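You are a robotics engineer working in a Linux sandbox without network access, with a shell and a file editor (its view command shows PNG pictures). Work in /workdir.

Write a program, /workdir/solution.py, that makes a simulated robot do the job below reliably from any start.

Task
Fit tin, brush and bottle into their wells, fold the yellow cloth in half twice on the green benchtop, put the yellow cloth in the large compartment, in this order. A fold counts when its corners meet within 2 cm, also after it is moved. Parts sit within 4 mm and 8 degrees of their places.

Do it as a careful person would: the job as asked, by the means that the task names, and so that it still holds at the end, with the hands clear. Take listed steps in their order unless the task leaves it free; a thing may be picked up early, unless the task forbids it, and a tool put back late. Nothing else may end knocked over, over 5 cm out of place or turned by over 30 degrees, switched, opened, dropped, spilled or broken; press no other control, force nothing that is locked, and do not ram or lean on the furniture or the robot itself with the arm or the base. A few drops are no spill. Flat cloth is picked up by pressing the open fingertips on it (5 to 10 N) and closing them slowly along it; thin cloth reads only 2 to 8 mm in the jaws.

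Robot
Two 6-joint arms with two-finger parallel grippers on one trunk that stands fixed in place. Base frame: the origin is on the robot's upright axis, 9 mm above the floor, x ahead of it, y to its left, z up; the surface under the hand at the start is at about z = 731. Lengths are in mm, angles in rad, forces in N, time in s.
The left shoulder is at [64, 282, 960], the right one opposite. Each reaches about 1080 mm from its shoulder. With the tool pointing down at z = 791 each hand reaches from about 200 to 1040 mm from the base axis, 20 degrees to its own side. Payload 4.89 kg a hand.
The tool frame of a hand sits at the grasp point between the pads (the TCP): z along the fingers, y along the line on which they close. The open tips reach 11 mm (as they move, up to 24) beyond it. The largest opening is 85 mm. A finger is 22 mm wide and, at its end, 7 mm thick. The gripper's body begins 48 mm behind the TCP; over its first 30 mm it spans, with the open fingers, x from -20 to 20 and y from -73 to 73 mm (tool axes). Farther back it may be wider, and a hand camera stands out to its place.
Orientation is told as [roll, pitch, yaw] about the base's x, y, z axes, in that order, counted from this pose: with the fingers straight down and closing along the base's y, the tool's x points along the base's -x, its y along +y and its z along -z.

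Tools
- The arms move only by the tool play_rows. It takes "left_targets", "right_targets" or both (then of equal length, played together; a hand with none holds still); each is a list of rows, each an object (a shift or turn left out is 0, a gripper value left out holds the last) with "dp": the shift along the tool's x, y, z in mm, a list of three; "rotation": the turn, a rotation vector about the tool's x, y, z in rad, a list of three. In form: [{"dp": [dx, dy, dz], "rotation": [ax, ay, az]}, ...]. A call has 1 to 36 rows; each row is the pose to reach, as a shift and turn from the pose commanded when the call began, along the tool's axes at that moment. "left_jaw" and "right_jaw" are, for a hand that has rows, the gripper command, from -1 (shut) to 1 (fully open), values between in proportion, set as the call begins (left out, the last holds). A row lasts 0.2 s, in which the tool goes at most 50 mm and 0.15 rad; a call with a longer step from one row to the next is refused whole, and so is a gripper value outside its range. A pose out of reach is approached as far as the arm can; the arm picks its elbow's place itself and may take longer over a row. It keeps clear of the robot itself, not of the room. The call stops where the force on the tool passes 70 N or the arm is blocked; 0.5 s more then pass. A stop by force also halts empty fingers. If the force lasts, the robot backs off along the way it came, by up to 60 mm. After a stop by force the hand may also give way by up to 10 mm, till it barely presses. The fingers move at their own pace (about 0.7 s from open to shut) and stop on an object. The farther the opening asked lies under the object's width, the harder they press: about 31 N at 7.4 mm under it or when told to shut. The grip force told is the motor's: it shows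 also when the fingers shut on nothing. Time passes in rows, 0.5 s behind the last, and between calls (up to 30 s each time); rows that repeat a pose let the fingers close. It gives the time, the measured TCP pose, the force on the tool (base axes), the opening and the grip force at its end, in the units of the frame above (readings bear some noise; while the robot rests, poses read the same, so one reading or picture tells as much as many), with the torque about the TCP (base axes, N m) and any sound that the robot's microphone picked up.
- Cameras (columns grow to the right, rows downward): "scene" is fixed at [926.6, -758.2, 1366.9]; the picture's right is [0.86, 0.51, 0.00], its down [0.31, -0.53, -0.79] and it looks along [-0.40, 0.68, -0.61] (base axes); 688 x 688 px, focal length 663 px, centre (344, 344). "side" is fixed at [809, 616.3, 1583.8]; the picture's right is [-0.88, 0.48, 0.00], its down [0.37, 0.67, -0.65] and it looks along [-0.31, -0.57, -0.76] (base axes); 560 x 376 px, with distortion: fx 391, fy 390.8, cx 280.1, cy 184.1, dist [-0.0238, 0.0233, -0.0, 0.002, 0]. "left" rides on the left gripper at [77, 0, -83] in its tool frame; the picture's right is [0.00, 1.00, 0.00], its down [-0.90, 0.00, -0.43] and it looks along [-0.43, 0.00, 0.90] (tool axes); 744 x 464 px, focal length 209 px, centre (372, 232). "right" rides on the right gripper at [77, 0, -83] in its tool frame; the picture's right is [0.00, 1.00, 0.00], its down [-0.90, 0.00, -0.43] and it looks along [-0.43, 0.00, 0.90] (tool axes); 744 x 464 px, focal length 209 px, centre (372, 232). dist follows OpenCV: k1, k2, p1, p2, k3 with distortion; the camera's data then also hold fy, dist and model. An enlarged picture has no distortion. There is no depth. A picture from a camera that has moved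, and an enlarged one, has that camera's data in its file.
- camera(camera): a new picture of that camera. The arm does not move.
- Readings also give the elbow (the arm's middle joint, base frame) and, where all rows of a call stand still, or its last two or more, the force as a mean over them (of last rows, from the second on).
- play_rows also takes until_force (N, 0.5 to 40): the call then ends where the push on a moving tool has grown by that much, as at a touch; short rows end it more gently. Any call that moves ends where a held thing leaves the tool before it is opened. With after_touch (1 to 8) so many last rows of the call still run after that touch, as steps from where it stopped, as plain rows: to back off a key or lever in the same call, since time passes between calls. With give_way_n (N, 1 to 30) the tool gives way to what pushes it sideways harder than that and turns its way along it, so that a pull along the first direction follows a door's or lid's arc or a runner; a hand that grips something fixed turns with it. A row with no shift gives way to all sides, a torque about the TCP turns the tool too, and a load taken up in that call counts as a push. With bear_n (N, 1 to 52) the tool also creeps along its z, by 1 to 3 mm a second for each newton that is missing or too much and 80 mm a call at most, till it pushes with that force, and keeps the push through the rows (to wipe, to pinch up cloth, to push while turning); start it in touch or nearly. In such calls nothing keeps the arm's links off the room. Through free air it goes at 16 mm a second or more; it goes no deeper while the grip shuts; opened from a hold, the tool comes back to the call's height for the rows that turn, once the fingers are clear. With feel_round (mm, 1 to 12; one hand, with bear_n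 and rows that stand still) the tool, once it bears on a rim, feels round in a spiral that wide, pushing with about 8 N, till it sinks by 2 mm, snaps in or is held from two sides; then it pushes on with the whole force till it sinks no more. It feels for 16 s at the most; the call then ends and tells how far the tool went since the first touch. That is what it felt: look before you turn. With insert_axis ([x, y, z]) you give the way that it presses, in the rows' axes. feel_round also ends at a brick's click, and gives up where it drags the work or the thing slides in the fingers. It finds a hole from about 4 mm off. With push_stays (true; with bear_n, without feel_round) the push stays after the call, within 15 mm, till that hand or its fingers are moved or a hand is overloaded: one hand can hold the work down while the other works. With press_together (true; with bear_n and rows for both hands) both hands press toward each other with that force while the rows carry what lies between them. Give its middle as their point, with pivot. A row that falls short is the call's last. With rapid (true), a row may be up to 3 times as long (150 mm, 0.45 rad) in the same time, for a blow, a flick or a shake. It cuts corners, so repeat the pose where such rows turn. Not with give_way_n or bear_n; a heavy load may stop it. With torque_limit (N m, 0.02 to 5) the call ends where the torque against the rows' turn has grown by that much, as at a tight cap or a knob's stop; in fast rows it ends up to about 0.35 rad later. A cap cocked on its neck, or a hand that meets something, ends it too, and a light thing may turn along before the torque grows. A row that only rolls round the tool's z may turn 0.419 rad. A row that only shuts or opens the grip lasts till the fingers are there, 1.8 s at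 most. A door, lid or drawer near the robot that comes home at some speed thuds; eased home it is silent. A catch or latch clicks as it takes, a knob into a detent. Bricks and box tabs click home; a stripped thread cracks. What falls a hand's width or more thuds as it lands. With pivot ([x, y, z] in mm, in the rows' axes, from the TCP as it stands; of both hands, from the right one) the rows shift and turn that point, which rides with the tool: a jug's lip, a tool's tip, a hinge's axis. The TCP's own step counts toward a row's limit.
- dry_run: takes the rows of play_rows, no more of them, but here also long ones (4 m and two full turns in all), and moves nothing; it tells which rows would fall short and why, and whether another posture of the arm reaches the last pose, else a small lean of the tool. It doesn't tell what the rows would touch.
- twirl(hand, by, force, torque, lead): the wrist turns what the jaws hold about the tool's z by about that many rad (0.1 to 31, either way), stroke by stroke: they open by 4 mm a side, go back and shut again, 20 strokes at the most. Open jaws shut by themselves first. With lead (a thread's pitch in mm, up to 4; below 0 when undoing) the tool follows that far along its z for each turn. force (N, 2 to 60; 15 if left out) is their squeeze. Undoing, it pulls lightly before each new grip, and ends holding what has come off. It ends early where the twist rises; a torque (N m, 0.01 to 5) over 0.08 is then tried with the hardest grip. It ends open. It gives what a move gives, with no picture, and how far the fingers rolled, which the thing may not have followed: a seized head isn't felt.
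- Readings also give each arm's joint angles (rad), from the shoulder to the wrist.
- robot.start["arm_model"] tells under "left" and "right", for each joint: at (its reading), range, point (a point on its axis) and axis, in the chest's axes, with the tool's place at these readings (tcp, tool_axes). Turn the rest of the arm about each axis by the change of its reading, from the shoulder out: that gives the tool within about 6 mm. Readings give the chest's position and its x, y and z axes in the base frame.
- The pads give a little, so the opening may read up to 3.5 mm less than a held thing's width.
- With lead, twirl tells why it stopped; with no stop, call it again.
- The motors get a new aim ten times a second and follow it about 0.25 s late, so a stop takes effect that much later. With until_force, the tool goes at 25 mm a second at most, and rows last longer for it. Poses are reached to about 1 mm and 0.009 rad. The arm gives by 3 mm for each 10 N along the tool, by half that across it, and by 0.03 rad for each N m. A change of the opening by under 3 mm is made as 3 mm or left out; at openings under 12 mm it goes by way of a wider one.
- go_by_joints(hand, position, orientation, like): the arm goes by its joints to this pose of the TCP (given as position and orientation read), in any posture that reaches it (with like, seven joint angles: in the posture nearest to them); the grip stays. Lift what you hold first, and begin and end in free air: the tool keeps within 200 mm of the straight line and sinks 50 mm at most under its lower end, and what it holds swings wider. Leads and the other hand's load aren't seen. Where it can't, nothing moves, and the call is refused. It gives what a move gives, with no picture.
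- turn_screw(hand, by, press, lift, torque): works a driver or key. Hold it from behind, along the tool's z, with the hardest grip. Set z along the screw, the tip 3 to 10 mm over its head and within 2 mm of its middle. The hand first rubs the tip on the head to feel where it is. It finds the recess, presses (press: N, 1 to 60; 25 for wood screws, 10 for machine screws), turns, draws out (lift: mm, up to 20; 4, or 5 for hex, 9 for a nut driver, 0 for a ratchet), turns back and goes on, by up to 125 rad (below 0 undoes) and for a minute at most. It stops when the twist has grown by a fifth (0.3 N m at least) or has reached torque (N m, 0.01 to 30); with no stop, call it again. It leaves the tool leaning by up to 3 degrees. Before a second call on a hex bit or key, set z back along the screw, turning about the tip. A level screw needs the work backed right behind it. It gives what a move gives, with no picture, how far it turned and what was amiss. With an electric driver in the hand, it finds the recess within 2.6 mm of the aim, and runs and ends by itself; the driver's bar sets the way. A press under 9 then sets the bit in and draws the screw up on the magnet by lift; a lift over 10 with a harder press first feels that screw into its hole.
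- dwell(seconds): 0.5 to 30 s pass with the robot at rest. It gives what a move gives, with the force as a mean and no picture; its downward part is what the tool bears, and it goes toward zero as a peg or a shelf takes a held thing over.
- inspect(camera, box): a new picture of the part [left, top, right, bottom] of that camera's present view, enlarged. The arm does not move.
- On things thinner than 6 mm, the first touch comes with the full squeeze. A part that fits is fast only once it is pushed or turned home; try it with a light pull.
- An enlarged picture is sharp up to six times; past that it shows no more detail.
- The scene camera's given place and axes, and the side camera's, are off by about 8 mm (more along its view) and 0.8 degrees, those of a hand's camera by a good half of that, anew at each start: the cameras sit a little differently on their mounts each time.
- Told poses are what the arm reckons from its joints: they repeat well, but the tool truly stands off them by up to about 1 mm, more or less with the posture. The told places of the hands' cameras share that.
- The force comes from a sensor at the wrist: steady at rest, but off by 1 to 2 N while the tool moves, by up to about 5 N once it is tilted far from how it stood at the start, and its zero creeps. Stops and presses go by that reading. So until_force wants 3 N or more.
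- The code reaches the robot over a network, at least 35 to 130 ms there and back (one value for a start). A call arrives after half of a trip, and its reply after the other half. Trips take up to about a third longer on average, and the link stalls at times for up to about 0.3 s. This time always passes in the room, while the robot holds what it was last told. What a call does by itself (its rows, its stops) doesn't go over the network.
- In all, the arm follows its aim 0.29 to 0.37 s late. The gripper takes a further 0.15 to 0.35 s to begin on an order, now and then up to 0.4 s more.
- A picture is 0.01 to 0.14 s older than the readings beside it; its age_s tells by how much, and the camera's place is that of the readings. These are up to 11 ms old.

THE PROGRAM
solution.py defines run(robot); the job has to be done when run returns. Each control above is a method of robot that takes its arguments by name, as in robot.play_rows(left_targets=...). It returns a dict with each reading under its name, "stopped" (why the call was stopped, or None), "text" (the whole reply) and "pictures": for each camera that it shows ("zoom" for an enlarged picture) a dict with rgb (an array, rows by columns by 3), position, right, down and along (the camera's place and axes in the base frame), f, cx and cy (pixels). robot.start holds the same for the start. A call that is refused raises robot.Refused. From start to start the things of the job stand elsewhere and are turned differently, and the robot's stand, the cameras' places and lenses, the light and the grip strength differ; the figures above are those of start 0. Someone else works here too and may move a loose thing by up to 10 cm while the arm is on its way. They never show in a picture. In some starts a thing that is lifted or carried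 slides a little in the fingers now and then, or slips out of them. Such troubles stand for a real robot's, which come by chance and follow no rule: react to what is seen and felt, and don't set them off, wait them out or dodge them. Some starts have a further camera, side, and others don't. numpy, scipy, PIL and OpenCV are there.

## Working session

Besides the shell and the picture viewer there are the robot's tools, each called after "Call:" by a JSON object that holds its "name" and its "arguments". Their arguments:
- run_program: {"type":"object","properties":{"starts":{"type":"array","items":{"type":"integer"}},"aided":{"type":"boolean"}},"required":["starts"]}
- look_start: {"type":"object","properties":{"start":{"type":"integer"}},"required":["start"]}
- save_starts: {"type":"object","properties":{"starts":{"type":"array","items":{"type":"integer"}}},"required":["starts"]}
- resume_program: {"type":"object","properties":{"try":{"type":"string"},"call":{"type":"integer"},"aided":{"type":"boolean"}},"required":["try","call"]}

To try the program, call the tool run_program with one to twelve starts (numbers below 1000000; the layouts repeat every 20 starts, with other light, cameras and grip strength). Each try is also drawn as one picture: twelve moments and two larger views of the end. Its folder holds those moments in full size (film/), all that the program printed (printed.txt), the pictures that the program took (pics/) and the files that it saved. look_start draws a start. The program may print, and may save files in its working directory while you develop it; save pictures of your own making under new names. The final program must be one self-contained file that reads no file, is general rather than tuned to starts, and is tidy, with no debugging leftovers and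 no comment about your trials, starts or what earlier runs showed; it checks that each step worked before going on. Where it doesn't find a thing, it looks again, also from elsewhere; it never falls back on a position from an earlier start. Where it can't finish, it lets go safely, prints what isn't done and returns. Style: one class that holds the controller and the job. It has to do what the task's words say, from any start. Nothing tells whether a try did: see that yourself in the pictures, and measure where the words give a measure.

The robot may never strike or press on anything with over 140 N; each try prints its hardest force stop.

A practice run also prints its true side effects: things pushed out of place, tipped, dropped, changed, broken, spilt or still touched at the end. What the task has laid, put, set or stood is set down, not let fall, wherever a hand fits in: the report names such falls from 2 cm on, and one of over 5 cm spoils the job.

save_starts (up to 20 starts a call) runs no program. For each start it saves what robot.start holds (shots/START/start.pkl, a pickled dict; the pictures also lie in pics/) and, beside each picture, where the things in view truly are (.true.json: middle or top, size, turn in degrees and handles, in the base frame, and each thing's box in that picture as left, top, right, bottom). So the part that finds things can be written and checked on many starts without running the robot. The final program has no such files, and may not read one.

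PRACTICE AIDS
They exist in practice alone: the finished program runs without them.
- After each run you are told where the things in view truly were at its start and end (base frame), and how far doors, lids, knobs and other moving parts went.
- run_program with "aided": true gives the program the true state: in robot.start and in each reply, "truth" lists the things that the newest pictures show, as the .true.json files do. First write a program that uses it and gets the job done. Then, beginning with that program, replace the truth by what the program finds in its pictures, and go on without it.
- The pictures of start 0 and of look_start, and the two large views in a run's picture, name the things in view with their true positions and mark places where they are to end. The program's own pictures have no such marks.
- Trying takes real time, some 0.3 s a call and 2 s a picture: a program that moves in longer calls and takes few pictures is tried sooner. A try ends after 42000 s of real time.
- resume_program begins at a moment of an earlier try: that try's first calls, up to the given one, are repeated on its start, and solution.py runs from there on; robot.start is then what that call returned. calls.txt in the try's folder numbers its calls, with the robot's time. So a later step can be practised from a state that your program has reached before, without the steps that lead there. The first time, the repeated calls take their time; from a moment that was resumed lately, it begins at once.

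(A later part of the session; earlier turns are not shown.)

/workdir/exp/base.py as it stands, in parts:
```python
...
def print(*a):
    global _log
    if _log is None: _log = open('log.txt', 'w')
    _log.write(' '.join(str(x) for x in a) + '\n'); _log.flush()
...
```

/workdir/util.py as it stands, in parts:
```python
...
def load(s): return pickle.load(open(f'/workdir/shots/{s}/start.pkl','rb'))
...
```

```bash
cd /workdir && for s in 0 1 2 3 4 5 6 7; do cut -c1-250 runs/014_start$s/log.txt | grep -v '^  File\|^    \|Traceback\|^$\|cv2.error' | tr '\n' ' ' | sed 's/array//g'; echo; done; python3 - <<'E'
import pickle
d=pickle.load(open('/workdir/runs/014_start0/mark_parts.pk','rb')); h=d['state']['heap']; print(type(h), None if h is None else (h.shape,h.dtype), d['call'])
E
```

```text
[17 34s] calibrate(right) -> True  [26 60s] calibrate(left) -> True  mount {'left': ([ 5.5 , -0.31,  1.3 , -0.  , -0.  , -0.01]), 'right': ([ 5.07, -1.73, -5.04,  0.01,  0.01,  0.  ])} z 0.20000000000004547 stage [-163.79   39.22] -0.1493715723785915 MARK parts call 40 END 95.9 real 75.30190229415894 cpu 2.585711189 
[17 35s] calibrate(right) -> True  [26 63s] calibrate(left) -> True  mount {'left': ([ 2.41,  4.33, -6.72, -0.01,  0.  ,  0.  ]), 'right': ([-1.7 , -1.48, -2.21,  0.  ,  0.  ,  0.  ])} z 0.0 stage [-166.79   70.9 ] -0.5397965133300671 MARK parts call 38 END 94.9 real 73.53090023994446 cpu 2.61073225 
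[17 36s] calibrate(right) -> True  [26 63s] calibrate(left) -> True  mount {'left': ([ 1.33,  0.3 , -6.87, -0.01, -0.01,  0.  ]), 'right': ([-3.26, -2.62, -7.79, -0.  ,  0.01,  0.  ])} z 0.40000000000009095 stage [-170.37  237.14] -0.027424709640419473 MARK parts call 38 END 96.6 real 74.56217241287231 cpu 2.658994129 
[17 35s] calibrate(right) -> True  [26 60s] calibrate(left) -> True  mount {'left': ([ 2.83, -0.28,  2.1 , -0.  , -0.  ,  0.  ]), 'right': ([-2.44, -5.4 ,  6.4 , -0.  ,  0.  , -0.  ])} z -0.39999999999997726    STOP 36 stopped in row 7 (left hand): the held thing left the tool; the commanded pose is now the measured one    TEXT 36 ['heard: thud'] stage [-160.3    34.48] 1.0885262487977465 MARK parts call 44 END 104.1 real 81.60912680625916 cpu 2.60303877 
[19 38s] calibrate(right) -> True  [28 65s] calibrate(left) -> True  mount {'left': ([ 0.77, -3.44, -4.38,  0.  ,  0.  , -0.  ]), 'right': ([-0.46,  1.19,  0.73,  0.  , -0.01, -0.  ])} z 0.3000000000000682 stage [-170.79   24.46] 0.12502111572552105 MARK parts call 46 END 115.1 real 88.85816383361816 cpu 2.686846389 
[17 36s] calibrate(right) -> True  [26 62s] calibrate(left) -> True  mount {'left': ([ 1.29, -2.03, -9.22, -0.  ,  0.  , -0.01]), 'right': ([-3.84,  5.75, 11.74, -0.  , -0.  , -0.  ])} z 0.20000000000004547    STOP 36 stopped in row 20 (left hand): the held thing left the tool; the commanded pose is now the measured one    TEXT 36 ['heard: thud'] stage [-172.77   19.96] 0.36249213356133797 MARK parts call 38 END 97.7 real 77.12320685386658 cpu 2.64562644 
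[17 38s] calibrate(right) -> True  [26 64s] calibrate(left) -> True  mount {'left': ([-1.76,  5.25, -1.15, -0.  ,  0.  ,  0.  ]), 'right': ([-1.31,  2.25, -3.2 ,  0.  , -0.01,  0.  ])} z -0.2999999999999545    STOP 36 stopped in row 11 (left hand): the held thing left the tool; the commanded pose is now the measured one    TEXT 36 ['heard: thud'] stage [-171.84   24.94] -0.11352307407196366 MARK parts call 37 END 94.4 real 71.97347021102905 cpu 2.489507929 
[17 34s] calibrate(right) -> True  [26 59s] calibrate(left) -> True  mount {'left': ([-1.97, -1.26,  7.06, -0.01,  0.  , -0.  ]), 'right': ([ 0.64,  1.62,  0.24, -0.  ,  0.01,  0.  ])} z 0.5    TEXT 30 ["left hand out of reach, approached as far as the arm can: row 16 (row 16: the arm would meet the robot's body; short by 13.0 mm and 0.0 rad)"] stage [-136.23   31.34] 0.053443065608581496 MARK parts call 38 END 91.5 real 71.55437636375427 cpu 2.47279248 
<class 'numpy.ndarray'> ((82, 2), dtype('float32')) 40
```

```bash
cd /workdir; ls; ls src exp; wc -l src/*; cat build.sh; cat src/00_head.py src/10_motion.py
```

```text
__pycache__
a1.py
a2.py
a3.py
build.sh
core.py
crop.py
dev.py
exp
mont.py
pics
runs
shots
solution.py
src
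start0
t1.py
util.py
view
exp:
_.py
base.py
c1.py
c2.py
c3.py
c4.py
c5.py
c6.py
cl.py
e1.py
e2.py
e3.py
p1.py
p2.py
s1.py

src:
00_head.py
10_motion.py
20_camera.py
30_survey.py
40_parts.py
50_spread.py
90_job.py
  131 src/00_head.py
  139 src/10_motion.py
  140 src/20_camera.py
  136 src/30_survey.py
  233 src/40_parts.py
  219 src/50_spread.py
   10 src/90_job.py
 1008 total
#!/bin/bash
# usage: build.sh [experiment.py [mark.pk ...]]
cd /workdir; cat src/*.py > core.py
if [ -z "$1" ]; then cp core.py solution.py; exit; fi
cat core.py dev.py > solution.py
if [ -n "$2" ]; then python3 -c "
import sys,zlib,base64
print('BLOB =', repr(base64.b64encode(zlib.compress(open(sys.argv[1],'rb').read())).decode()))" $2 >> solution.py; fi
cat $1 >> solution.py; python3 -m py_compile solution.py
"""Packs a boot-care box: tin, brush and bottle go into their wells, then the yellow cloth is
spread, folded in half twice and laid into the large compartment.

Lengths are in mm, angles in rad. A hand's pose is [x, y, z, yaw, lean_x, lean_y]: the fingers
point down, leaning toward the horizontal vector `lean` by its length. A place on the bench is
[x, y, angle].
"""
import cv2
import numpy as np
from scipy import ndimage
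from scipy.optimize import least_squares
from scipy.spatial.transform import Rotation

HANDS = ("left", "right")
SIDE = {"left": 1.0, "right": -1.0}
OTHER = {"left": "right", "right": "left"}
OPEN = 85.0

# The box, measured from the middle of its insert: first toward the insert's outer long side,
# then along the insert toward the tin's well.
INSERT_HALF = (40.0, 103.0)
BOX_HEIGHT = 28.0
BOX_MIDDLE, BOX_HALF = (-103.0, 0.0), (146.0, 106.0)
COMPARTMENT_MIDDLE = (-143.0, 0.0)
WELL_DEPTH = 10.0

# half: half length and half width of the outline seen from above, which lies at `outline_z`;
# width: across the jaws; tips: height of the fingertips over the part's foot while it is held.
PARTS = {
    "tin": dict(half=(28.0, 28.0), outline_z=24.0, height=25.0, width=56.0, tips=12.5,
                well=68.0, well_half=(29.0, 29.0)),
    "brush": dict(half=(40.0, 17.0), outline_z=25.0, height=28.0, width=34.0, tips=13.0,
                  well=-12.0, well_half=(18.0, 41.0)),
    "bottle": dict(half=(10.0, 10.0), outline_z=65.0, height=66.0, width=30.0, tips=18.0,
                   well=-81.0, well_half=(16.0, 16.0)),
}
HEAP_HEIGHT = 85.0
CLOTH_SIDE = 305.0


def vec(*values):
    return np.array(values, float)


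def norm(v):
    return np.linalg.norm(v, axis=-1)


def unit(v):
    return np.asarray(v, float) / np.maximum(norm(v), 1e-9)[..., None]


def heading(angle):
    return vec(np.cos(angle), np.sin(angle))


def bearing(v):
    return np.arctan2(v[1], v[0])


def wrap(angle, period=2 * np.pi):
    return (angle + period / 2) % period - period / 2


def turned(points, angle):
    return np.asarray(points, float) @ np.array([heading(angle), heading(angle + np.pi / 2)])


def placed(points, place):
    return turned(points, place[2]) + place[:2]


def rectangle(half):
    return np.array([(-1, -1), (1, -1), (1, 1), (-1, 1)]) * np.asarray(half, float)


def pose(xy, z, yaw=0.0, lean=(0.0, 0.0)):
    return vec(xy[0], xy[1], z, yaw, lean[0], lean[1])


def at_height(q, z):
    return pose(q, z, q[3], q[4:])


def drawn_back(q, distance):
    """The pose moved against the direction in which its fingers point."""
    return q - np.append(distance * tool_axes(q)[:, 2], np.zeros(3))


def tool_axes(q):
    turn = Rotation.from_rotvec([q[5], -q[4], 0]) * Rotation.from_rotvec([0, 0, q[3]])
    return turn.as_matrix() @ np.diag([-1.0, 1.0, -1.0])


def tip_length(opening):
    """How far the fingertips reach beyond the grasp point at this opening."""
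    return np.interp(opening, [0, 20, 40, 60, 85], [23.8, 24.1, 22.3, 18.8, 10.8])


def resampled(polygon, step):
    """Evenly spaced points along a closed polygon, counter-clockwise."""
    if cv2.contourArea(np.float32(polygon), oriented=True) < 0:
        polygon = polygon[::-1]
    ring = np.vstack([polygon, polygon[:1]])
    along = np.append(0, np.cumsum(norm(np.diff(ring, axis=0))))
    marks = np.arange(0, along[-1] - step / 2, step)
    return np.column_stack([np.interp(marks, along, coordinate) for coordinate in ring.T])


def depth_inside(polygon, point):
    """Distance of a point from a polygon's rim, negative outside."""
    return cv2.pointPolygonTest(np.float32(polygon), (float(point[0]), float(point[1])), True)


class BootCareJob:
    """The controller and the job. A step that cannot be finished raises RuntimeError."""

    def __init__(self, robot):
        self.robot = robot
        self.reading = robot.start
        self.mount = {hand: np.zeros(6) for hand in HANDS}
        self.bench_z = 740.0
        self.bench = None
        self.box = None
        self.places = {}
        self.seated = []
        self.heap = None
        self.stage = None
        self.tried = []
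        self.done = []

    # ------------------------------------------------------------------ arms

    def where(self, hand):
        """The measured pose; its yaw is counted along the wrist's own range of turn."""
        turn = Rotation.from_euler("xyz", self.reading[hand + "_orientation"]).as_matrix()
        lean = unit(-turn[:2, 2]) * np.arccos(np.clip(turn[2, 2], -1, 1))
        ahead = Rotation.from_rotvec([-lean[1], lean[0], 0]).apply(turn[:, 0])
        joints = self.reading[hand + "_joint angles"]
        rough = SIDE[hand] * (joints[6] - joints[0])
        position = self.reading[hand + "_position"]
        return pose(position, position[2], rough + wrap(bearing(ahead) - rough), lean)

    def opening(self, hand):
        return self.reading[hand + "_width"]

    def arm_base(self, hand):
        return vec(*self.robot.start["arm_model"][hand]["point"][0][:2])

    def arm_bearing(self, hand, xy):
        """The direction in which the arm stretches when its wrist stands over xy."""
        away = xy[:2] - self.arm_base(hand)
        return bearing(away) + SIDE[hand] * np.arcsin(134 / max(norm(away), 135))

    def spare_reach(self, hand, q):
        """How much farther the arm could stretch or fold at this pose."""
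        along = tool_axes(q)[:, 2]
        wrist = q[:3] - 242 * along
        angle = self.arm_bearing(hand, wrist)
        wrist = wrist - 100 * unit(np.cross([*heading(angle + np.pi / 2), 0], -along))
        out = (wrist[:2] - self.arm_base(hand)) @ heading(angle)
        stretch = np.hypot(out, wrist[2] - 960)
        return min(805 - stretch, stretch - 220, out - 80)

    def easy_yaw(self, hand, xy, yaw, period=np.pi):
        """Of the yaws that equal `yaw` up to `period`, the one that twists the wrist least."""
        straight = self.arm_bearing(hand, xy)
        return straight + wrap(yaw - straight, period)

    def rows_for(self, hand, path):
        start = self.where(hand)
        axes = tool_axes(start)
        return [dict(dp=(axes.T @ (q[:3] - start[:3])).tolist(),
                     rotation=Rotation.from_matrix(axes.T @ tool_axes(q)).as_rotvec().tolist()) for q in path]

    def play(self, paths, jaws=None, **options):
        """Plays lists of poses, one pose a row; tells whether all of them ran."""
        for first in range(0, max(map(len, paths.values())), 36):
            call = {hand + "_targets": self.rows_for(hand, path[first:first + 36]) for hand, path in paths.items()}
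            for hand, opening in (jaws or {}).items():
                call[hand + "_jaw"] = float(np.clip(2 * opening / OPEN - 1, -1, 1))
            self.reading = self.robot.play_rows(**call, **options)
            if self.reading["stopped"]:
                return False
        return True

    def paths_through(self, goals, step, turn_step=0.13):
        """For each hand the poses, at most `step` apart, that lead through its goals in step with the other."""
        ways = np.array([np.vstack([self.where(hand), goal]) for hand, goal in goals.items()]).swapaxes(0, 1)
        rows = []
        for start, end in zip(ways, ways[1:]):
            change = end - start
            turn = abs(change[:, 3]) + norm(change[:, 4:])
            count = int(np.ceil(max(norm(change[:, :3]).max() / step, turn.max() / turn_step, 1)))
            rows += [start + change * (i + 1) / count for i in range(count)]
        return {hand: [row[i] for row in rows] for i, hand in enumerate(goals)}

    def move(self, goals, step=40.0, jaws=None, rest=0, **options):
        paths = self.paths_through(goals, step)
        return self.play({hand: path + path[-1:] * rest for hand, path in paths.items()}, jaws, **options)

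    def can_move(self, goals):
        """Whether the arms get through these poses without meeting a limit or each other."""
        paths = self.paths_through(goals, 120, 0.4)
        reply = self.robot.dry_run(**{hand + "_targets": self.rows_for(hand, path[:36]) for hand, path in paths.items()})
        return "fall short" not in reply["text"]

    def fingertips(self, hand):
        return drawn_back(self.where(hand), -tip_length(0))[:3] - [0, 0, self.bench_z]

    def tip_pose(self, xy, height, yaw, lean=(0.0, 0.0)):
        """The pose at which the shut fingertips are at xy, `height` over the bench."""
        return drawn_back(pose(xy, self.bench_z + height, yaw, lean), tip_length(0))

    def reaching(self, hand, xy, height, yaw, lean=(0.0, 0.0), across=None):
        """A tip pose that leans as far as the arm needs to get there, if given only along `across`."""
        outward = unit(xy - self.arm_base(hand))
        if across is not None:
            outward = across * np.sign(across @ outward)
        straight = self.arm_bearing(hand, xy)
        yaw = straight + np.clip(yaw - straight, -2.8, 2.8)
        for more in np.arange(0, 1.0 if across is None else 0.35, 0.02):
            q = self.tip_pose(xy, height, yaw, lean + more * outward)
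            if self.spare_reach(hand, q) > 15:
                break
        return q

    def settle(self, hand, goal):
        """Goes to a pose and corrects what is left of the error."""
        for _ in range(4):
            self.move({hand: goal}, step=20, rest=1)
            error = self.where(hand) - goal
            if norm(error[:2]) < 0.25 and abs(error[3:]).max() < 0.005:
                break

    def grip(self, jaws, rows=5, **options):
        self.play({hand: [self.where(hand)] * rows for hand in jaws}, jaws, **options)

    def touch_down(self, hand, lowest, force=4.0, step=4.0):
        """Lowers the hand until it touches something; tells whether it did."""
        return not self.move({hand: at_height(self.where(hand), lowest)}, step, until_force=force)

    def rise(self, hand, height, step=40.0):
        here = self.where(hand)
        if here[2] < self.bench_z + height - 3:
            return self.move({hand: at_height(here, self.bench_z + height)}, step)
        return True

    def rest_pose(self, hand):
        outward = SIDE[hand] * 0.7
        xy = self.arm_base(hand) + 450 * heading(outward)
        return pose(xy, self.bench_z + 280, self.arm_bearing(hand, xy))

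    def way_to(self, hand, goal):
        """Poses that lead an empty hand to a goal over everything that stands on the bench."""
        here, safe = self.where(hand), self.bench_z + 130
        if norm(goal[:2] - here[:2]) < 12:
            return [here, here, goal]
        return [at_height(here, max(here[2], safe)), at_height(goal, max(goal[2], safe)), goal]

    def withdraw(self, hand):
        if norm((self.where(hand) - self.rest_pose(hand))[:3]) > 30:
            self.move({hand: self.way_to(hand, self.rest_pose(hand))}, step=48)

    def travel(self, hand, goal, opening=None, rest=0):
        """Takes an empty hand to a pose, once the other arm has withdrawn to its side."""
        self.withdraw(OTHER[hand])
        jaws = None if opening is None else {hand: opening}
        return self.move({hand: self.way_to(hand, goal)}, step=48, jaws=jaws, rest=rest)
```

```bash
cd /workdir; cat src/20_camera.py src/30_survey.py
```

```text
    # --------------------------------------------------------------- cameras

    @staticmethod
    def remounted(view, mount):
        """The view with its camera shifted and turned by `mount`, in the camera's own axes."""
        return dict(view, position=view["position"] + view["axes"] @ mount[:3],
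                    axes=view["axes"] @ Rotation.from_rotvec(mount[3:]).as_matrix())

    def calibrated(self, view):
        return self.remounted(dict(view, **view["told"]), self.mount[view["hand"]])

    @staticmethod
    def project(view, xy, z):
        points = np.concatenate([xy, np.broadcast_to(z, xy.shape[:-1])[..., None]], -1)
        seen = (points - view["position"]) @ view["axes"]
        return view["centre"] + view["f"] * seen[..., :2] / np.maximum(seen[..., 2:], 1.0)

    @staticmethod
    def on_plane(view, pixels, z):
        rays = (pixels - view["centre"]) / view["f"] @ view["axes"][:, :2].T + view["axes"][:, 2]
        drop = np.asarray(z - view["position"][2])[..., None]
        return view["position"][:2] + rays[..., :2] * drop / rays[..., 2:]

    @staticmethod
    def balanced(rgb):
        """The picture scaled so that the bench, its greenest large area, reads (1, 1, 1)."""
        image = cv2.GaussianBlur(np.float32(rgb), (0, 0), 0.7) + 6
        colours = cv2.resize(image, None, fx=0.2, fy=0.2, interpolation=cv2.INTER_AREA).reshape(-1, 3)
        colours = colours[colours[:, 1] > 0.45 * np.percentile(colours[:, 1], 85)]
        tint = np.log(colours[:, ::2] / colours[:, 1:2])
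        bench = tint[:, 0] <= np.percentile(tint[:, 0], 15)
        for _ in range(3):
            distance = norm(tint - np.median(tint[bench], axis=0))
            bench = distance <= max(0.05, np.percentile(distance, 2))
        return image / np.median(colours[bench], axis=0)

    def look(self, hand, area=None, z=None):
        """A picture from a hand's camera, enlarged to the points `area` at height z if given."""
        if area is None:
            picture = self.robot.camera(camera=hand)["pictures"][hand]
        else:
            whole, here = self.robot.start["pictures"][hand], self.where(hand)
            size = vec(*whole["rgb"].shape[1::-1])
            axes = tool_axes(here)
            camera = dict(position=here[:3] + axes @ vec(77, 0, -83), f=whole["f"], centre=size / 2,
                          axes=axes @ np.array([[0, -0.902, -0.432], [1, 0, 0], [0, -0.432, 0.902]]))
            pixels = self.project(self.remounted(camera, self.mount[hand]), area, z)
            low = np.clip(pixels.min(axis=0) - 3, 0, size - 40)
            high = np.clip(pixels.max(axis=0) + 3, low + 40, size)
            picture = self.robot.inspect(camera=hand, box=[int(v) for v in (*low, *high)])["pictures"]["zoom"]
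        told = dict(position=vec(*picture["position"]),
                    axes=np.array([picture["right"], picture["down"], picture["along"]], float).T)
        return self.calibrated(dict(hand=hand, told=told, f=picture["f"], image=self.balanced(picture["rgb"]),
                                    centre=vec(picture["cx"], picture["cy"]) - 0.5))

    def vantage(self, hand, xy, height, yaw=None, spare=25.0):
        """A pose whose camera looks at xy from `height` over the bench, or from as near as it gets."""
        yaw = self.arm_bearing(hand, xy) if yaw is None else yaw
        ahead, homeward = heading(yaw), unit(self.arm_base(hand) + vec(450, 0) - xy)
        for shortfall in np.arange(0, 900, 10):
            eye = xy + shortfall * homeward
            q = pose(eye, self.bench_z + height, yaw, ahead * 0.9 * np.arctan2((xy - eye) @ ahead, height))
            q[:3] -= tool_axes(q) @ vec(77, 0, -83)
            if self.spare_reach(hand, q) > spare:
                break
        return q

    def plan_view(self, view, middle, half, z, cell):
        """The picture laid onto a level plane: its colours, and the point that each cell stands for."""
        xs, ys = (np.arange(m - h, m + h + cell / 2, cell) for m, h in zip(middle, np.broadcast_to(half, 2)))
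        points = np.dstack(np.meshgrid(xs, ys, indexing="ij"))
        pixels = np.float32(self.project(view, points, z))
        blur = 0.4 * cell * view["f"] / norm(view["position"] - [*middle, z])
        image = cv2.GaussianBlur(view["image"], (0, 0), blur) if blur > 0.6 else view["image"]
        colours = cv2.remap(image, pixels[..., 0], pixels[..., 1], cv2.INTER_LINEAR, borderValue=(0.01,) * 3)
        return colours, points

    @staticmethod
    def tints(colours):
        """Masks for the bench's green and for the colours of the things on it."""
        red, green, blue = np.moveaxis(np.log(colours), -1, 0)
        a, b = red - green, blue - green
        hue = np.degrees(np.arctan2(b - 0.12, a - 0.16))
        lit = colours.max(axis=-1) > 0.25
        warm = lit & (a - b > 0.2) & (a > 0.1)
        return dict(bench=(abs(a) < 0.075) & (abs(b) < 0.12) & (green > -0.9), warm=warm,
                    red=warm & (hue > -36) & (a > 0.33), blue=lit & (b - a > 0.33),
                    dark=colours.max(axis=-1) < 0.62, yellowness=-b)

    @staticmethod
    def blobs(mask, points, least):
        """The outlines of a mask's patches of at least `least` square mm, largest first."""
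        contours = cv2.findContours(np.uint8(mask), cv2.RETR_EXTERNAL, cv2.CHAIN_APPROX_NONE)[0]
        outlines = [np.float32(points[c[:, 0, 1], c[:, 0, 0]]) for c in contours]
        return sorted((o for o in outlines if cv2.contourArea(o) >= least), key=cv2.contourArea, reverse=True)

    @staticmethod
    def outline(half, middle=(0.0, 0.0), inward=False):
        """Points and normals [x, y, nx, ny] along a circle, or a rectangle if the halves differ."""
        if half[0] == half[1]:
            normals = np.array([heading(a) for a in np.linspace(0, 2 * np.pi, 40, endpoint=False)])
            points = normals * half[0]
        else:
            corners = rectangle(half)
            sides = np.roll(corners, -1, axis=0) - corners
            shares = np.linspace(0.2, 0.8, 14) if min(half) < 30 else np.linspace(0.05, 0.95, 24)
            points = (corners[:, None] + sides[:, None] * shares[:, None]).reshape(-1, 2)
            normals = np.repeat(unit(turned(sides, -np.pi / 2)), len(shares), axis=0)
        return np.hstack([points + middle, -normals if inward else normals])

    def find_edges(self, view, image, outline, place, z, span):
        """The pixels where `image` falls most steeply along the normals of a placed outline."""
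        points, normals = placed(outline[:, :2], place), turned(outline[:, 2:], place[2])
        steps = np.linspace(-span, span, 61)
        pixels = self.project(view, points[:, None] + steps[:, None] * normals[:, None], np.reshape(z, (-1, 1)))
        profile = ndimage.map_coordinates(image, [pixels[..., 1], pixels[..., 0]], order=1, mode="nearest")
        fall = -ndimage.gaussian_filter1d(profile, 2.0, axis=1, order=1, mode="nearest")
        near_peak = abs(np.arange(len(steps)) - fall.argmax(axis=1)[:, None]) <= 9
        weight = np.maximum(fall - 0.6 * fall.max(axis=1, keepdims=True), 0) * near_peak + 1e-9
        offsets = weight @ steps / weight.sum(axis=1)
        return self.project(view, points + offsets[:, None] * normals, z)

    def edge_errors(self, view, edges, outline, place, z):
        gaps = self.on_plane(view, edges, z) - placed(outline[:, :2], place)
        return (gaps * turned(outline[:, 2:], place[2])).sum(axis=1)

    def fit_outline(self, view, image, outline, place, z, spans):
        """Fits a level outline to a picture's edges. Gives its place, the height that its size
        speaks for, the edges, and the share of them that lie on it."""
        guess = vec(*place, z)
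        for span in spans:
            edges = self.find_edges(view, image, outline, guess[:3], guess[3], span)
            start = guess

            def errors(x):
                return np.append(self.edge_errors(view, edges, outline, x[:3], x[3]), 0.01 * (x - start))

            guess = least_squares(errors, start, loss="cauchy", f_scale=span / 6, x_scale=[1, 1, 0.02, 3]).x
        return guess[:3], guess[3], edges, np.mean(abs(errors(guess)[:-4]) < 0.6)

    # ---------------------------------------------------- bench and box

    def survey(self):
        """Finds the bench, its height and the box, and calibrates both hand cameras on the box."""
        lookouts = {hand: pose((500, SIDE[hand] * 260), self.bench_z + 330, 0.0, (0.15, 0)) for hand in HANDS}
        self.move(lookouts, jaws={hand: OPEN for hand in HANDS}, rest=1)
        views = [self.look(hand) for hand in HANDS]
        self.map_bench(views)
        self.feel_bench(views)
        self.map_bench(views)
        self.box = self.search("the box", self.spot_box, views, "right")
        self.travel("right", self.vantage("right", self.box[:2], 330), OPEN, rest=1)
        self.box = self.search("the box", self.spot_box, [self.look("right")], "right")
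        for hand in ("right", "left"):
            if not any(self.calibrate(hand) for _ in range(3)):
                raise RuntimeError(f"the {hand} camera could not be calibrated")
        views = [self.calibrated(view) for view in views]
        self.map_bench(views)
        for view in views[::-1]:
            self.note_things(view)

    def bare_bench(self, views):
        plans = [self.plan_view(view, (750, 0), (550, 1000), self.bench_z, 4.0) for view in views]
        bare = np.any([self.tints(colours)["bench"] for colours, _ in plans], axis=0)
        return ndimage.binary_opening(bare, iterations=2), plans[0][1]

    def map_bench(self, views):
        patches = self.blobs(*self.bare_bench(views), least=150000)
        if not patches:
            raise RuntimeError("the green benchtop was not found")
        self.bench = cv2.convexHull(patches[0])[:, 0]

    def feel_bench(self, views):
        """Finds the bench's height by touching it in its widest bare area."""
        bare, points = self.bare_bench(views)
        room = ndimage.distance_transform_edt(bare) * (norm(points - self.arm_base("right")) < 820)
        spot = points[np.unravel_index(room.argmax(), room.shape)]
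        self.travel("right", pose(spot, self.bench_z + 100, self.arm_bearing("right", spot)), opening=0)
        if not self.touch_down("right", self.bench_z - 20, step=5):
            raise RuntimeError("the benchtop was not felt")
        self.bench_z = self.where("right")[2] - tip_length(self.opening("right"))
        self.rise("right", 130)

    def search(self, name, spot, views=(), first="left"):
        """What `spot` finds in the given views or, failing that, in new ones from all over the bench."""
        for view in views:
            found = spot(view)
            if found is not None:
                return found
        for x, y, yaw in ((560, 200, 0), (760, 200, 0), (560, 480, 0), (420, 150, 0), (700, 0, 1.2), (700, 400, -1.2)):
            for hand in (first, OTHER[first]):
                self.travel(hand, self.vantage(hand, vec(x, SIDE[hand] * y), 400, yaw), OPEN, rest=1)
                found = spot(self.look(hand))
                if found is not None:
                    return found
        raise RuntimeError(f"{name} was not found")

    def spot_box(self, view):
        """The rough place of the insert: a pale warm rectangle with the dark compartment beside it."""
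        z = self.bench_z + BOX_HEIGHT
        colours, points = self.plan_view(view, (700, 0), (450, 900), z, 2.0)
        tints = self.tints(colours)
        for patch in self.blobs(tints["warm"] & ~tints["dark"], points, least=7000):
            corners = cv2.boxPoints(cv2.minAreaRect(patch))
            short, long = sorted((corners[1] - corners[0], corners[2] - corners[1]), key=norm)
            if not (62 < norm(short) < 105 and 175 < norm(long) < 240):
                continue
            for angle in (bearing(short), bearing(-short)):
                place = vec(*corners.mean(axis=0), angle)
                floor = self.plan_view(view, placed((-120, 0), place), 40, z, 4.0)[0]
                if self.tints(floor)["dark"].mean() > 0.6 and not self.tints(floor)["bench"].mean() > 0.2:
                    return place
        return None

    def insert_outline(self):
        wells = [self.outline(part["well_half"], (0, part["well"]), inward=True)
                 for name, part in PARTS.items() if name not in self.seated]
        return np.vstack([self.outline(INSERT_HALF)] + wells)

    def look_at_insert(self, hand):
        area = placed(rectangle(np.add(INSERT_HALF, 25)), self.box)
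        return self.look(hand, area, self.bench_z + BOX_HEIGHT)

    def fit_insert(self, view, rough):
        image = view["image"][..., 0]
        place, z, _, _ = self.fit_outline(view, image, self.outline(INSERT_HALF), rough,
                                          self.bench_z + BOX_HEIGHT, (14, 6))
        return self.fit_outline(view, image, self.insert_outline(), place, z, (3, 2))

    def calibrate(self, hand):
        """Finds how the camera sits on the hand from views of the insert with the wrist turned."""
        views = []
        for twist, height in ((-1.5, 250), (0.0, 330), (1.5, 250), (0.0, 190)):
            yaw = self.arm_bearing(hand, self.box) + twist
            near = hand == "right"
            self.travel(hand, self.vantage(hand, self.box[:2], height + (0 if near else 90), yaw,
                                           spare=25 if near else 70), OPEN, rest=2)
            views.append(self.look_at_insert(hand))
        z, outline = self.bench_z + BOX_HEIGHT, self.insert_outline()
        start = guess = np.append(np.zeros(6), self.box)
        box_trust = vec(0.01, 0.01, 1.0) if hand == "right" else vec(3.0, 3.0, 300.0)
        trust = np.concatenate([[0.6] * 3, [300.0] * 3, box_trust])
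        for _ in range(2):
            edges = [self.fit_insert(self.calibrated(view), guess[6:])[2] for view in views]

            def errors(x):
                return np.concatenate([self.edge_errors(self.remounted(dict(view, **view["told"]), x[:6]),
                                                        found, outline, x[6:], z)
                                       for view, found in zip(views, edges)])

            def weighed(x):
                misses = errors(x)
                return np.append(misses / np.sqrt(np.hypot(1, misses / 0.4)), trust * (x - start) * 0.3)

            guess = least_squares(weighed, guess, x_scale=[1, 1, 1, 0.005, 0.005, 0.005, 1, 1, 0.01]).x
            self.mount[hand] = guess[:6]
        if np.median(abs(errors(guess)).reshape(len(views), -1), axis=1).max() > 0.8:
            self.mount[hand] = np.zeros(6)
            self.box = self.search("the box", self.spot_box, [self.look(hand)], "right")
            return False
        if hand == "right":
            self.box = guess[6:]
        return True

    def measure_box(self, yaw=None):
        """Measures the box afresh from above its insert, and gives that view."""
        for _ in range(4):
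            self.travel("right", self.vantage("right", self.box[:2], 215, yaw), rest=2)
            view = self.look_at_insert("right")
            place, z, _, share = self.fit_insert(view, self.box)
            if share > 0.55 and abs(z - self.bench_z - BOX_HEIGHT) < 4:
                self.box = place
                return view
            self.box = self.search("the box", self.spot_box, [self.look("right")], "right")
        raise RuntimeError("the box could not be measured")
```

```bash
cd /workdir; cat src/40_parts.py src/90_job.py
```

```text
    # ----------------------------------------------------------------- parts

    def box_outline(self, margin=0.0):
        return placed(rectangle(np.add(BOX_HALF, margin)) + BOX_MIDDLE, self.box)

    def well(self, name):
        return vec(*placed((0, PARTS[name]["well"]), self.box), self.box[2] + np.pi / 2)

    @staticmethod
    def region(polygon, points):
        """The mask of a plan view's cells that lie within a polygon."""
        cells = (polygon - points[0, 0]) / (points[1, 1] - points[0, 0])
        return cv2.fillPoly(np.zeros(points.shape[:2], np.uint8), [np.int32(np.round(cells[:, ::-1]))], 1) > 0

    def cloth_mask(self, colours, points, share=0.72):
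        """The cells that are about as yellow as the yellowest large patch on the bench."""
        tints = self.tints(colours)
        cell = points[1, 0, 0] - points[0, 0, 0]
        warm = tints["warm"] & ~tints["red"] & self.region(self.bench, points)
        levels = np.sort(tints["yellowness"][warm & ~tints["dark"]])[::-1]
        count = int(5000 / cell ** 2)
        return warm & (tints["yellowness"] > max(share * levels[count], 0.42 * share)) if len(levels) > count else warm & False

    def spot_part(self, name, view):
        """The rough place of a part in a view, by its colour and shape."""
        part, cell = PARTS[name], 2.0
        colours, points = self.plan_view(view, (700, 0), (450, 900), self.bench_z + part["outline_z"], cell)
        tints = self.tints(colours)
        if name == "brush":
            mask = tints["warm"] & ~tints["red"] & ~self.cloth_mask(colours, points)
            mask &= ~self.region(placed(rectangle(np.add(INSERT_HALF, 8)), self.box), points)
        else:
            mask = tints["red" if name == "tin" else "blue"]
        allowed = self.region(self.bench, points)
        offsets = np.dstack(np.mgrid[-28:29, -28:29]) * cell
        best, found = 0.45, None
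        for angle in np.arange(0, np.pi, np.pi / 18) if name == "brush" else (0.0,):
            beyond = (abs(turned(offsets, -angle)) - part["half"]).max(axis=-1) if name == "brush" \
                else norm(offsets) - part["half"][0]
            inner, ring = beyond < -1, (beyond > 3) & (beyond < 12)
            score = cv2.filter2D(np.float32(mask), -1, inner / inner.sum() - 0.9 * ring / ring.sum()) * allowed
            if score.max() > best:
                best, found = score.max(), vec(*points[np.unravel_index(score.argmax(), score.shape)], angle)
        return found

    def note_things(self, view):
        """Notes where the loose parts and the crumpled cloth lie, to keep clear of them."""
        for name in PARTS:
            found = None if name in self.seated else self.spot_part(name, view)
            if found is not None:
                self.places[name] = found
        colours, points = self.plan_view(view, (700, 0), (450, 900), self.bench_z + 15, 2.0)
        patches = self.blobs(ndimage.binary_opening(self.cloth_mask(colours, points)), points, least=5000)
        if patches:
            self.heap = patches[0][::4]

    def obstacles(self, but):
        """Points [x, y, height] along the rims of everything on the bench but one part."""
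        def rim(corners):
            return np.vstack([np.linspace(a, b, 30) for a, b in zip(corners, np.roll(corners, -1, axis=0))])

        rims = [(rim(self.box_outline()), BOX_HEIGHT)]
        if self.heap is not None:
            rims.append((self.heap, HEAP_HEIGHT))
        for name, part in PARTS.items():
            shape = self.outline((part["half"][0] if name == "brush" else part["width"] / 2, part["width"] / 2))[:, :2]
            if name in self.seated:
                rims.append((placed(shape, self.well(name)), BOX_HEIGHT - WELL_DEPTH + part["height"]))
            elif name != but and name in self.places:
                rims.append((placed(shape, self.places[name]), part["height"]))
        return np.vstack([np.column_stack([points, np.full(len(points), height)]) for points, height in rims])

    def finger_room(self, name, xy, yaw, opening, foot=0.0):
        """The least gap between the hand, about to take a part, and the things around it."""
        things = self.obstacles(name)
        over_tips = things[:, 2] - foot - PARTS[name]["tips"]
        offsets = abs(turned(things[:, :2] - xy, -yaw))
        beyond = offsets - np.column_stack([np.full(len(things), 14.0),
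                                            opening / 2 + np.interp(over_tips, [15, 60], [10, 34])])
        return norm(np.maximum(beyond, 0))[over_tips > -3].min(initial=60.0)

    def grasp_yaw(self, hand, name, place):
        if name == "brush":
            return self.easy_yaw(hand, place, place[2])
        straight = self.arm_bearing(hand, place)
        return straight + max(np.arange(-1.5, 1.6, 0.15), key=lambda twist: min(35, self.finger_room(
            name, place[:2], straight + twist, PARTS[name]["width"] + 16)) - 3 * abs(twist))

    def fit_part(self, name, view, rough, foot):
        """Fits a part's outline in a view from above. Gives its place and the height of its foot."""
        part, image = PARTS[name], view["image"]
        shade = image[..., 2] - image[..., 0] if name == "bottle" else image[..., 0] - image[..., 1]
        place, z, _, share = self.fit_outline(view, shade, self.outline(part["half"]), rough,
                                              self.bench_z + foot + part["outline_z"], (8, 4, 2))
        return (place, z - self.bench_z - part["outline_z"]) if share > 0.6 else None

    def look_down_on(self, hand, name, place, yaw, foot=0.0):
        part = PARTS[name]
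        self.travel(hand, self.vantage(hand, place[:2], 215 + foot, yaw, spare=5), part["width"] + 16, rest=2)
        return self.look(hand, rectangle((58, 58)) + place[:2], self.bench_z + foot + part["outline_z"])

    def hand_for(self, xy):
        return "right" if self.spare_reach("right", pose(xy, self.bench_z + 135)) > 25 else "left"

    def locate(self, name):
        """Measures a standing part from straight above. Gives the hand to take it, and its place."""
        for _ in range(6):
            if name not in self.places:
                self.places[name] = self.search("the " + name, lambda view: self.spot_part(name, view))
            rough = self.places[name]
            hand = self.hand_for(rough)
            view = self.look_down_on(hand, name, rough, self.grasp_yaw(hand, name, rough))
            seen = self.spot_part(name, view)
            fit = None if seen is None else self.fit_part(name, view, seen, 0.0)
            if fit is not None:
                self.places[name] = fit[0]
                if norm((fit[0] - rough)[:2]) < 12:
                    return hand, fit[0]
            else:
                del self.places[name]
                self.rise(hand, 280)
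                self.note_things(self.look(hand))
        raise RuntimeError(f"the {name} could not be measured")

    def holds(self, hand, name):
        return abs(self.opening(hand) - PARTS[name]["width"] + 1) < 3.5

    def let_go(self, hand, name):
        self.grip({hand: PARTS[name]["width"] + 10})
        self.move({hand: at_height(self.where(hand), self.where(hand)[2] + 60)}, step=20)

    def take(self, hand, name, place):
        """Grips a part. Gives its place as seen from the hand, or None if it was missed."""
        part = PARTS[name]
        grasp = pose(place, self.bench_z + part["tips"] + tip_length(part["width"]), self.grasp_yaw(hand, name, place))
        over = at_height(grasp, grasp[2] + part["height"] - part["tips"] + 12)
        self.move({hand: [at_height(over, self.where(hand)[2]), over]})
        self.settle(hand, over)
        if not self.touch_down(hand, grasp[2], force=6, step=5):
            here = self.where(hand)
            self.grip({hand: 0}, rows=6)
            if self.holds(hand, name):
                along = (place[:2] - here[:2]) @ heading(here[3])
                return vec(along, 0, 0)
        self.let_go(hand, name)
        return None

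    def clear_height(self, name, start, end):
        """How high a carried part's foot has to be on the way from start to end."""
        things = self.obstacles(name)
        share = np.clip((things[:, :2] - start) @ (end - start) / max(norm(end - start) ** 2, 1), 0, 1)
        distance = norm(things[:, :2] - start - share[:, None] * (end - start))
        sweep = max(PARTS[name]["half"][0] + 22, PARTS[name]["width"] / 2 + 30)
        below = np.interp(distance, [sweep, sweep + 1, 110, 111], [0, 45, 70, 500])
        return max((things[:, 2] - below).max(), 0) + 14

    def carry(self, hand, name, goal):
        """Carries a part to over `goal`, a pose at which its foot would stand on the bench."""
        start = self.where(hand)
        routes = [[start, goal]]
        for share in (0.0, 0.3, 0.6, 0.85):
            for aside in (-160, -80, 80, 160):
                via = start + (goal - start) * share
                via[:2] += aside * turned(unit((goal - start)[:2]), np.pi / 2)
                if depth_inside(self.bench, via) > 50 and self.spare_reach(hand, via) > 30:
                    routes.append([start, via, goal])

        def lifted(route):
            stops = np.vstack([route[0]] + [np.linspace(a, b, int(norm((b - a)[:2]) / 40) + 2)[1:]
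                                            for a, b in zip(route, route[1:])])
            legs = [self.clear_height(name, a[:2], b[:2]) for a, b in zip(stops, stops[1:])]
            stops[:, 2] = goal[2] + np.maximum(legs[:1] + legs, legs + legs[-1:])
            return stops

        stops = min(map(lifted, routes), key=lambda way: np.sum((way[:, 2] - goal[2] + 10) ** 2))
        return self.move({hand: stops}, step=30) and self.holds(hand, name)

    def handover_spot(self, name):
        """A bare spot that both hands reach."""
        things = self.obstacles(name)[:, :2]

        def merit(xy):
            reach = min(self.spare_reach(hand, pose(xy, self.bench_z + 135)) for hand in HANDS)
            room = min(norm(things - xy).min(), depth_inside(self.bench, xy), -depth_inside(self.box_outline(), xy))
            return min(reach - 40, room - 60, 70) - 0.02 * norm(xy - self.places[name][:2])

        return max((vec(x, y) for x in range(360, 860, 25) for y in range(-300, 400, 25)), key=merit)

    def hand_over(self, name):
        """Sets the part in the left hand down where the right hand reaches it."""
        spot, here = self.handover_spot(name), self.where("left")
        yaw = self.easy_yaw("left", spot, self.arm_bearing("right", spot)) if name == "brush" else here[3]
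        if self.carry("left", name, pose(spot, here[2], yaw)):
            self.touch_down("left", here[2] - 4)
        self.places[name] = vec(*self.where("left")[:2], self.where("left")[3])
        self.let_go("left", name)

    def insert(self, name, in_hand):
        """Brings the part in the right hand to its well and lowers it in."""
        part, well = PARTS[name], self.well(name)
        yaw = self.easy_yaw("right", well, well[2] if name == "brush" else self.box[2])
        goal = pose(well[:2] - turned(in_hand[:2], yaw), self.where("right")[2], yaw)
        rim, floor = goal[2] + BOX_HEIGHT, goal[2] + BOX_HEIGHT - WELL_DEPTH
        if self.carry("right", name, goal):
            self.settle("right", at_height(goal, rim + 7))
            self.touch_down("right", floor - 4, step=2.5)
            if self.where("right")[2] > floor + 3:
                self.grip({"right": 0}, bear_n=8, feel_round=4)
        self.places[name] = vec(*self.where("right")[:2], self.where("right")[3])
        self.let_go("right", name)

    def sits_in_well(self, name):
        well, foot = self.well(name), BOX_HEIGHT - WELL_DEPTH
        view = self.look_down_on("right", name, well, self.where("right")[3], foot)
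        fit = self.fit_part(name, view, well, foot)
        return fit is not None and norm((fit[0] - well)[:2]) < 2.5 and abs(fit[1] - foot) < 5

    def fit_into_well(self, name):
        for _ in range(8):
            self.measure_box(self.easy_yaw("right", self.box, self.box[2]))
            hand, place = self.locate(name)
            in_hand = self.take(hand, name, place)
            if in_hand is None:
                continue
            if hand == "left":
                self.hand_over(name)
                continue
            self.insert(name, in_hand)
            if self.sits_in_well(name):
                self.seated.append(name)
                return
        raise RuntimeError(f"the {name} would not go into its well")

    # ------------------------------------------------------------------- job

    def run(self):
        self.survey()
        for name in PARTS:
            self.fit_into_well(name)


def run(robot):
    BootCareJob(robot).run()
```

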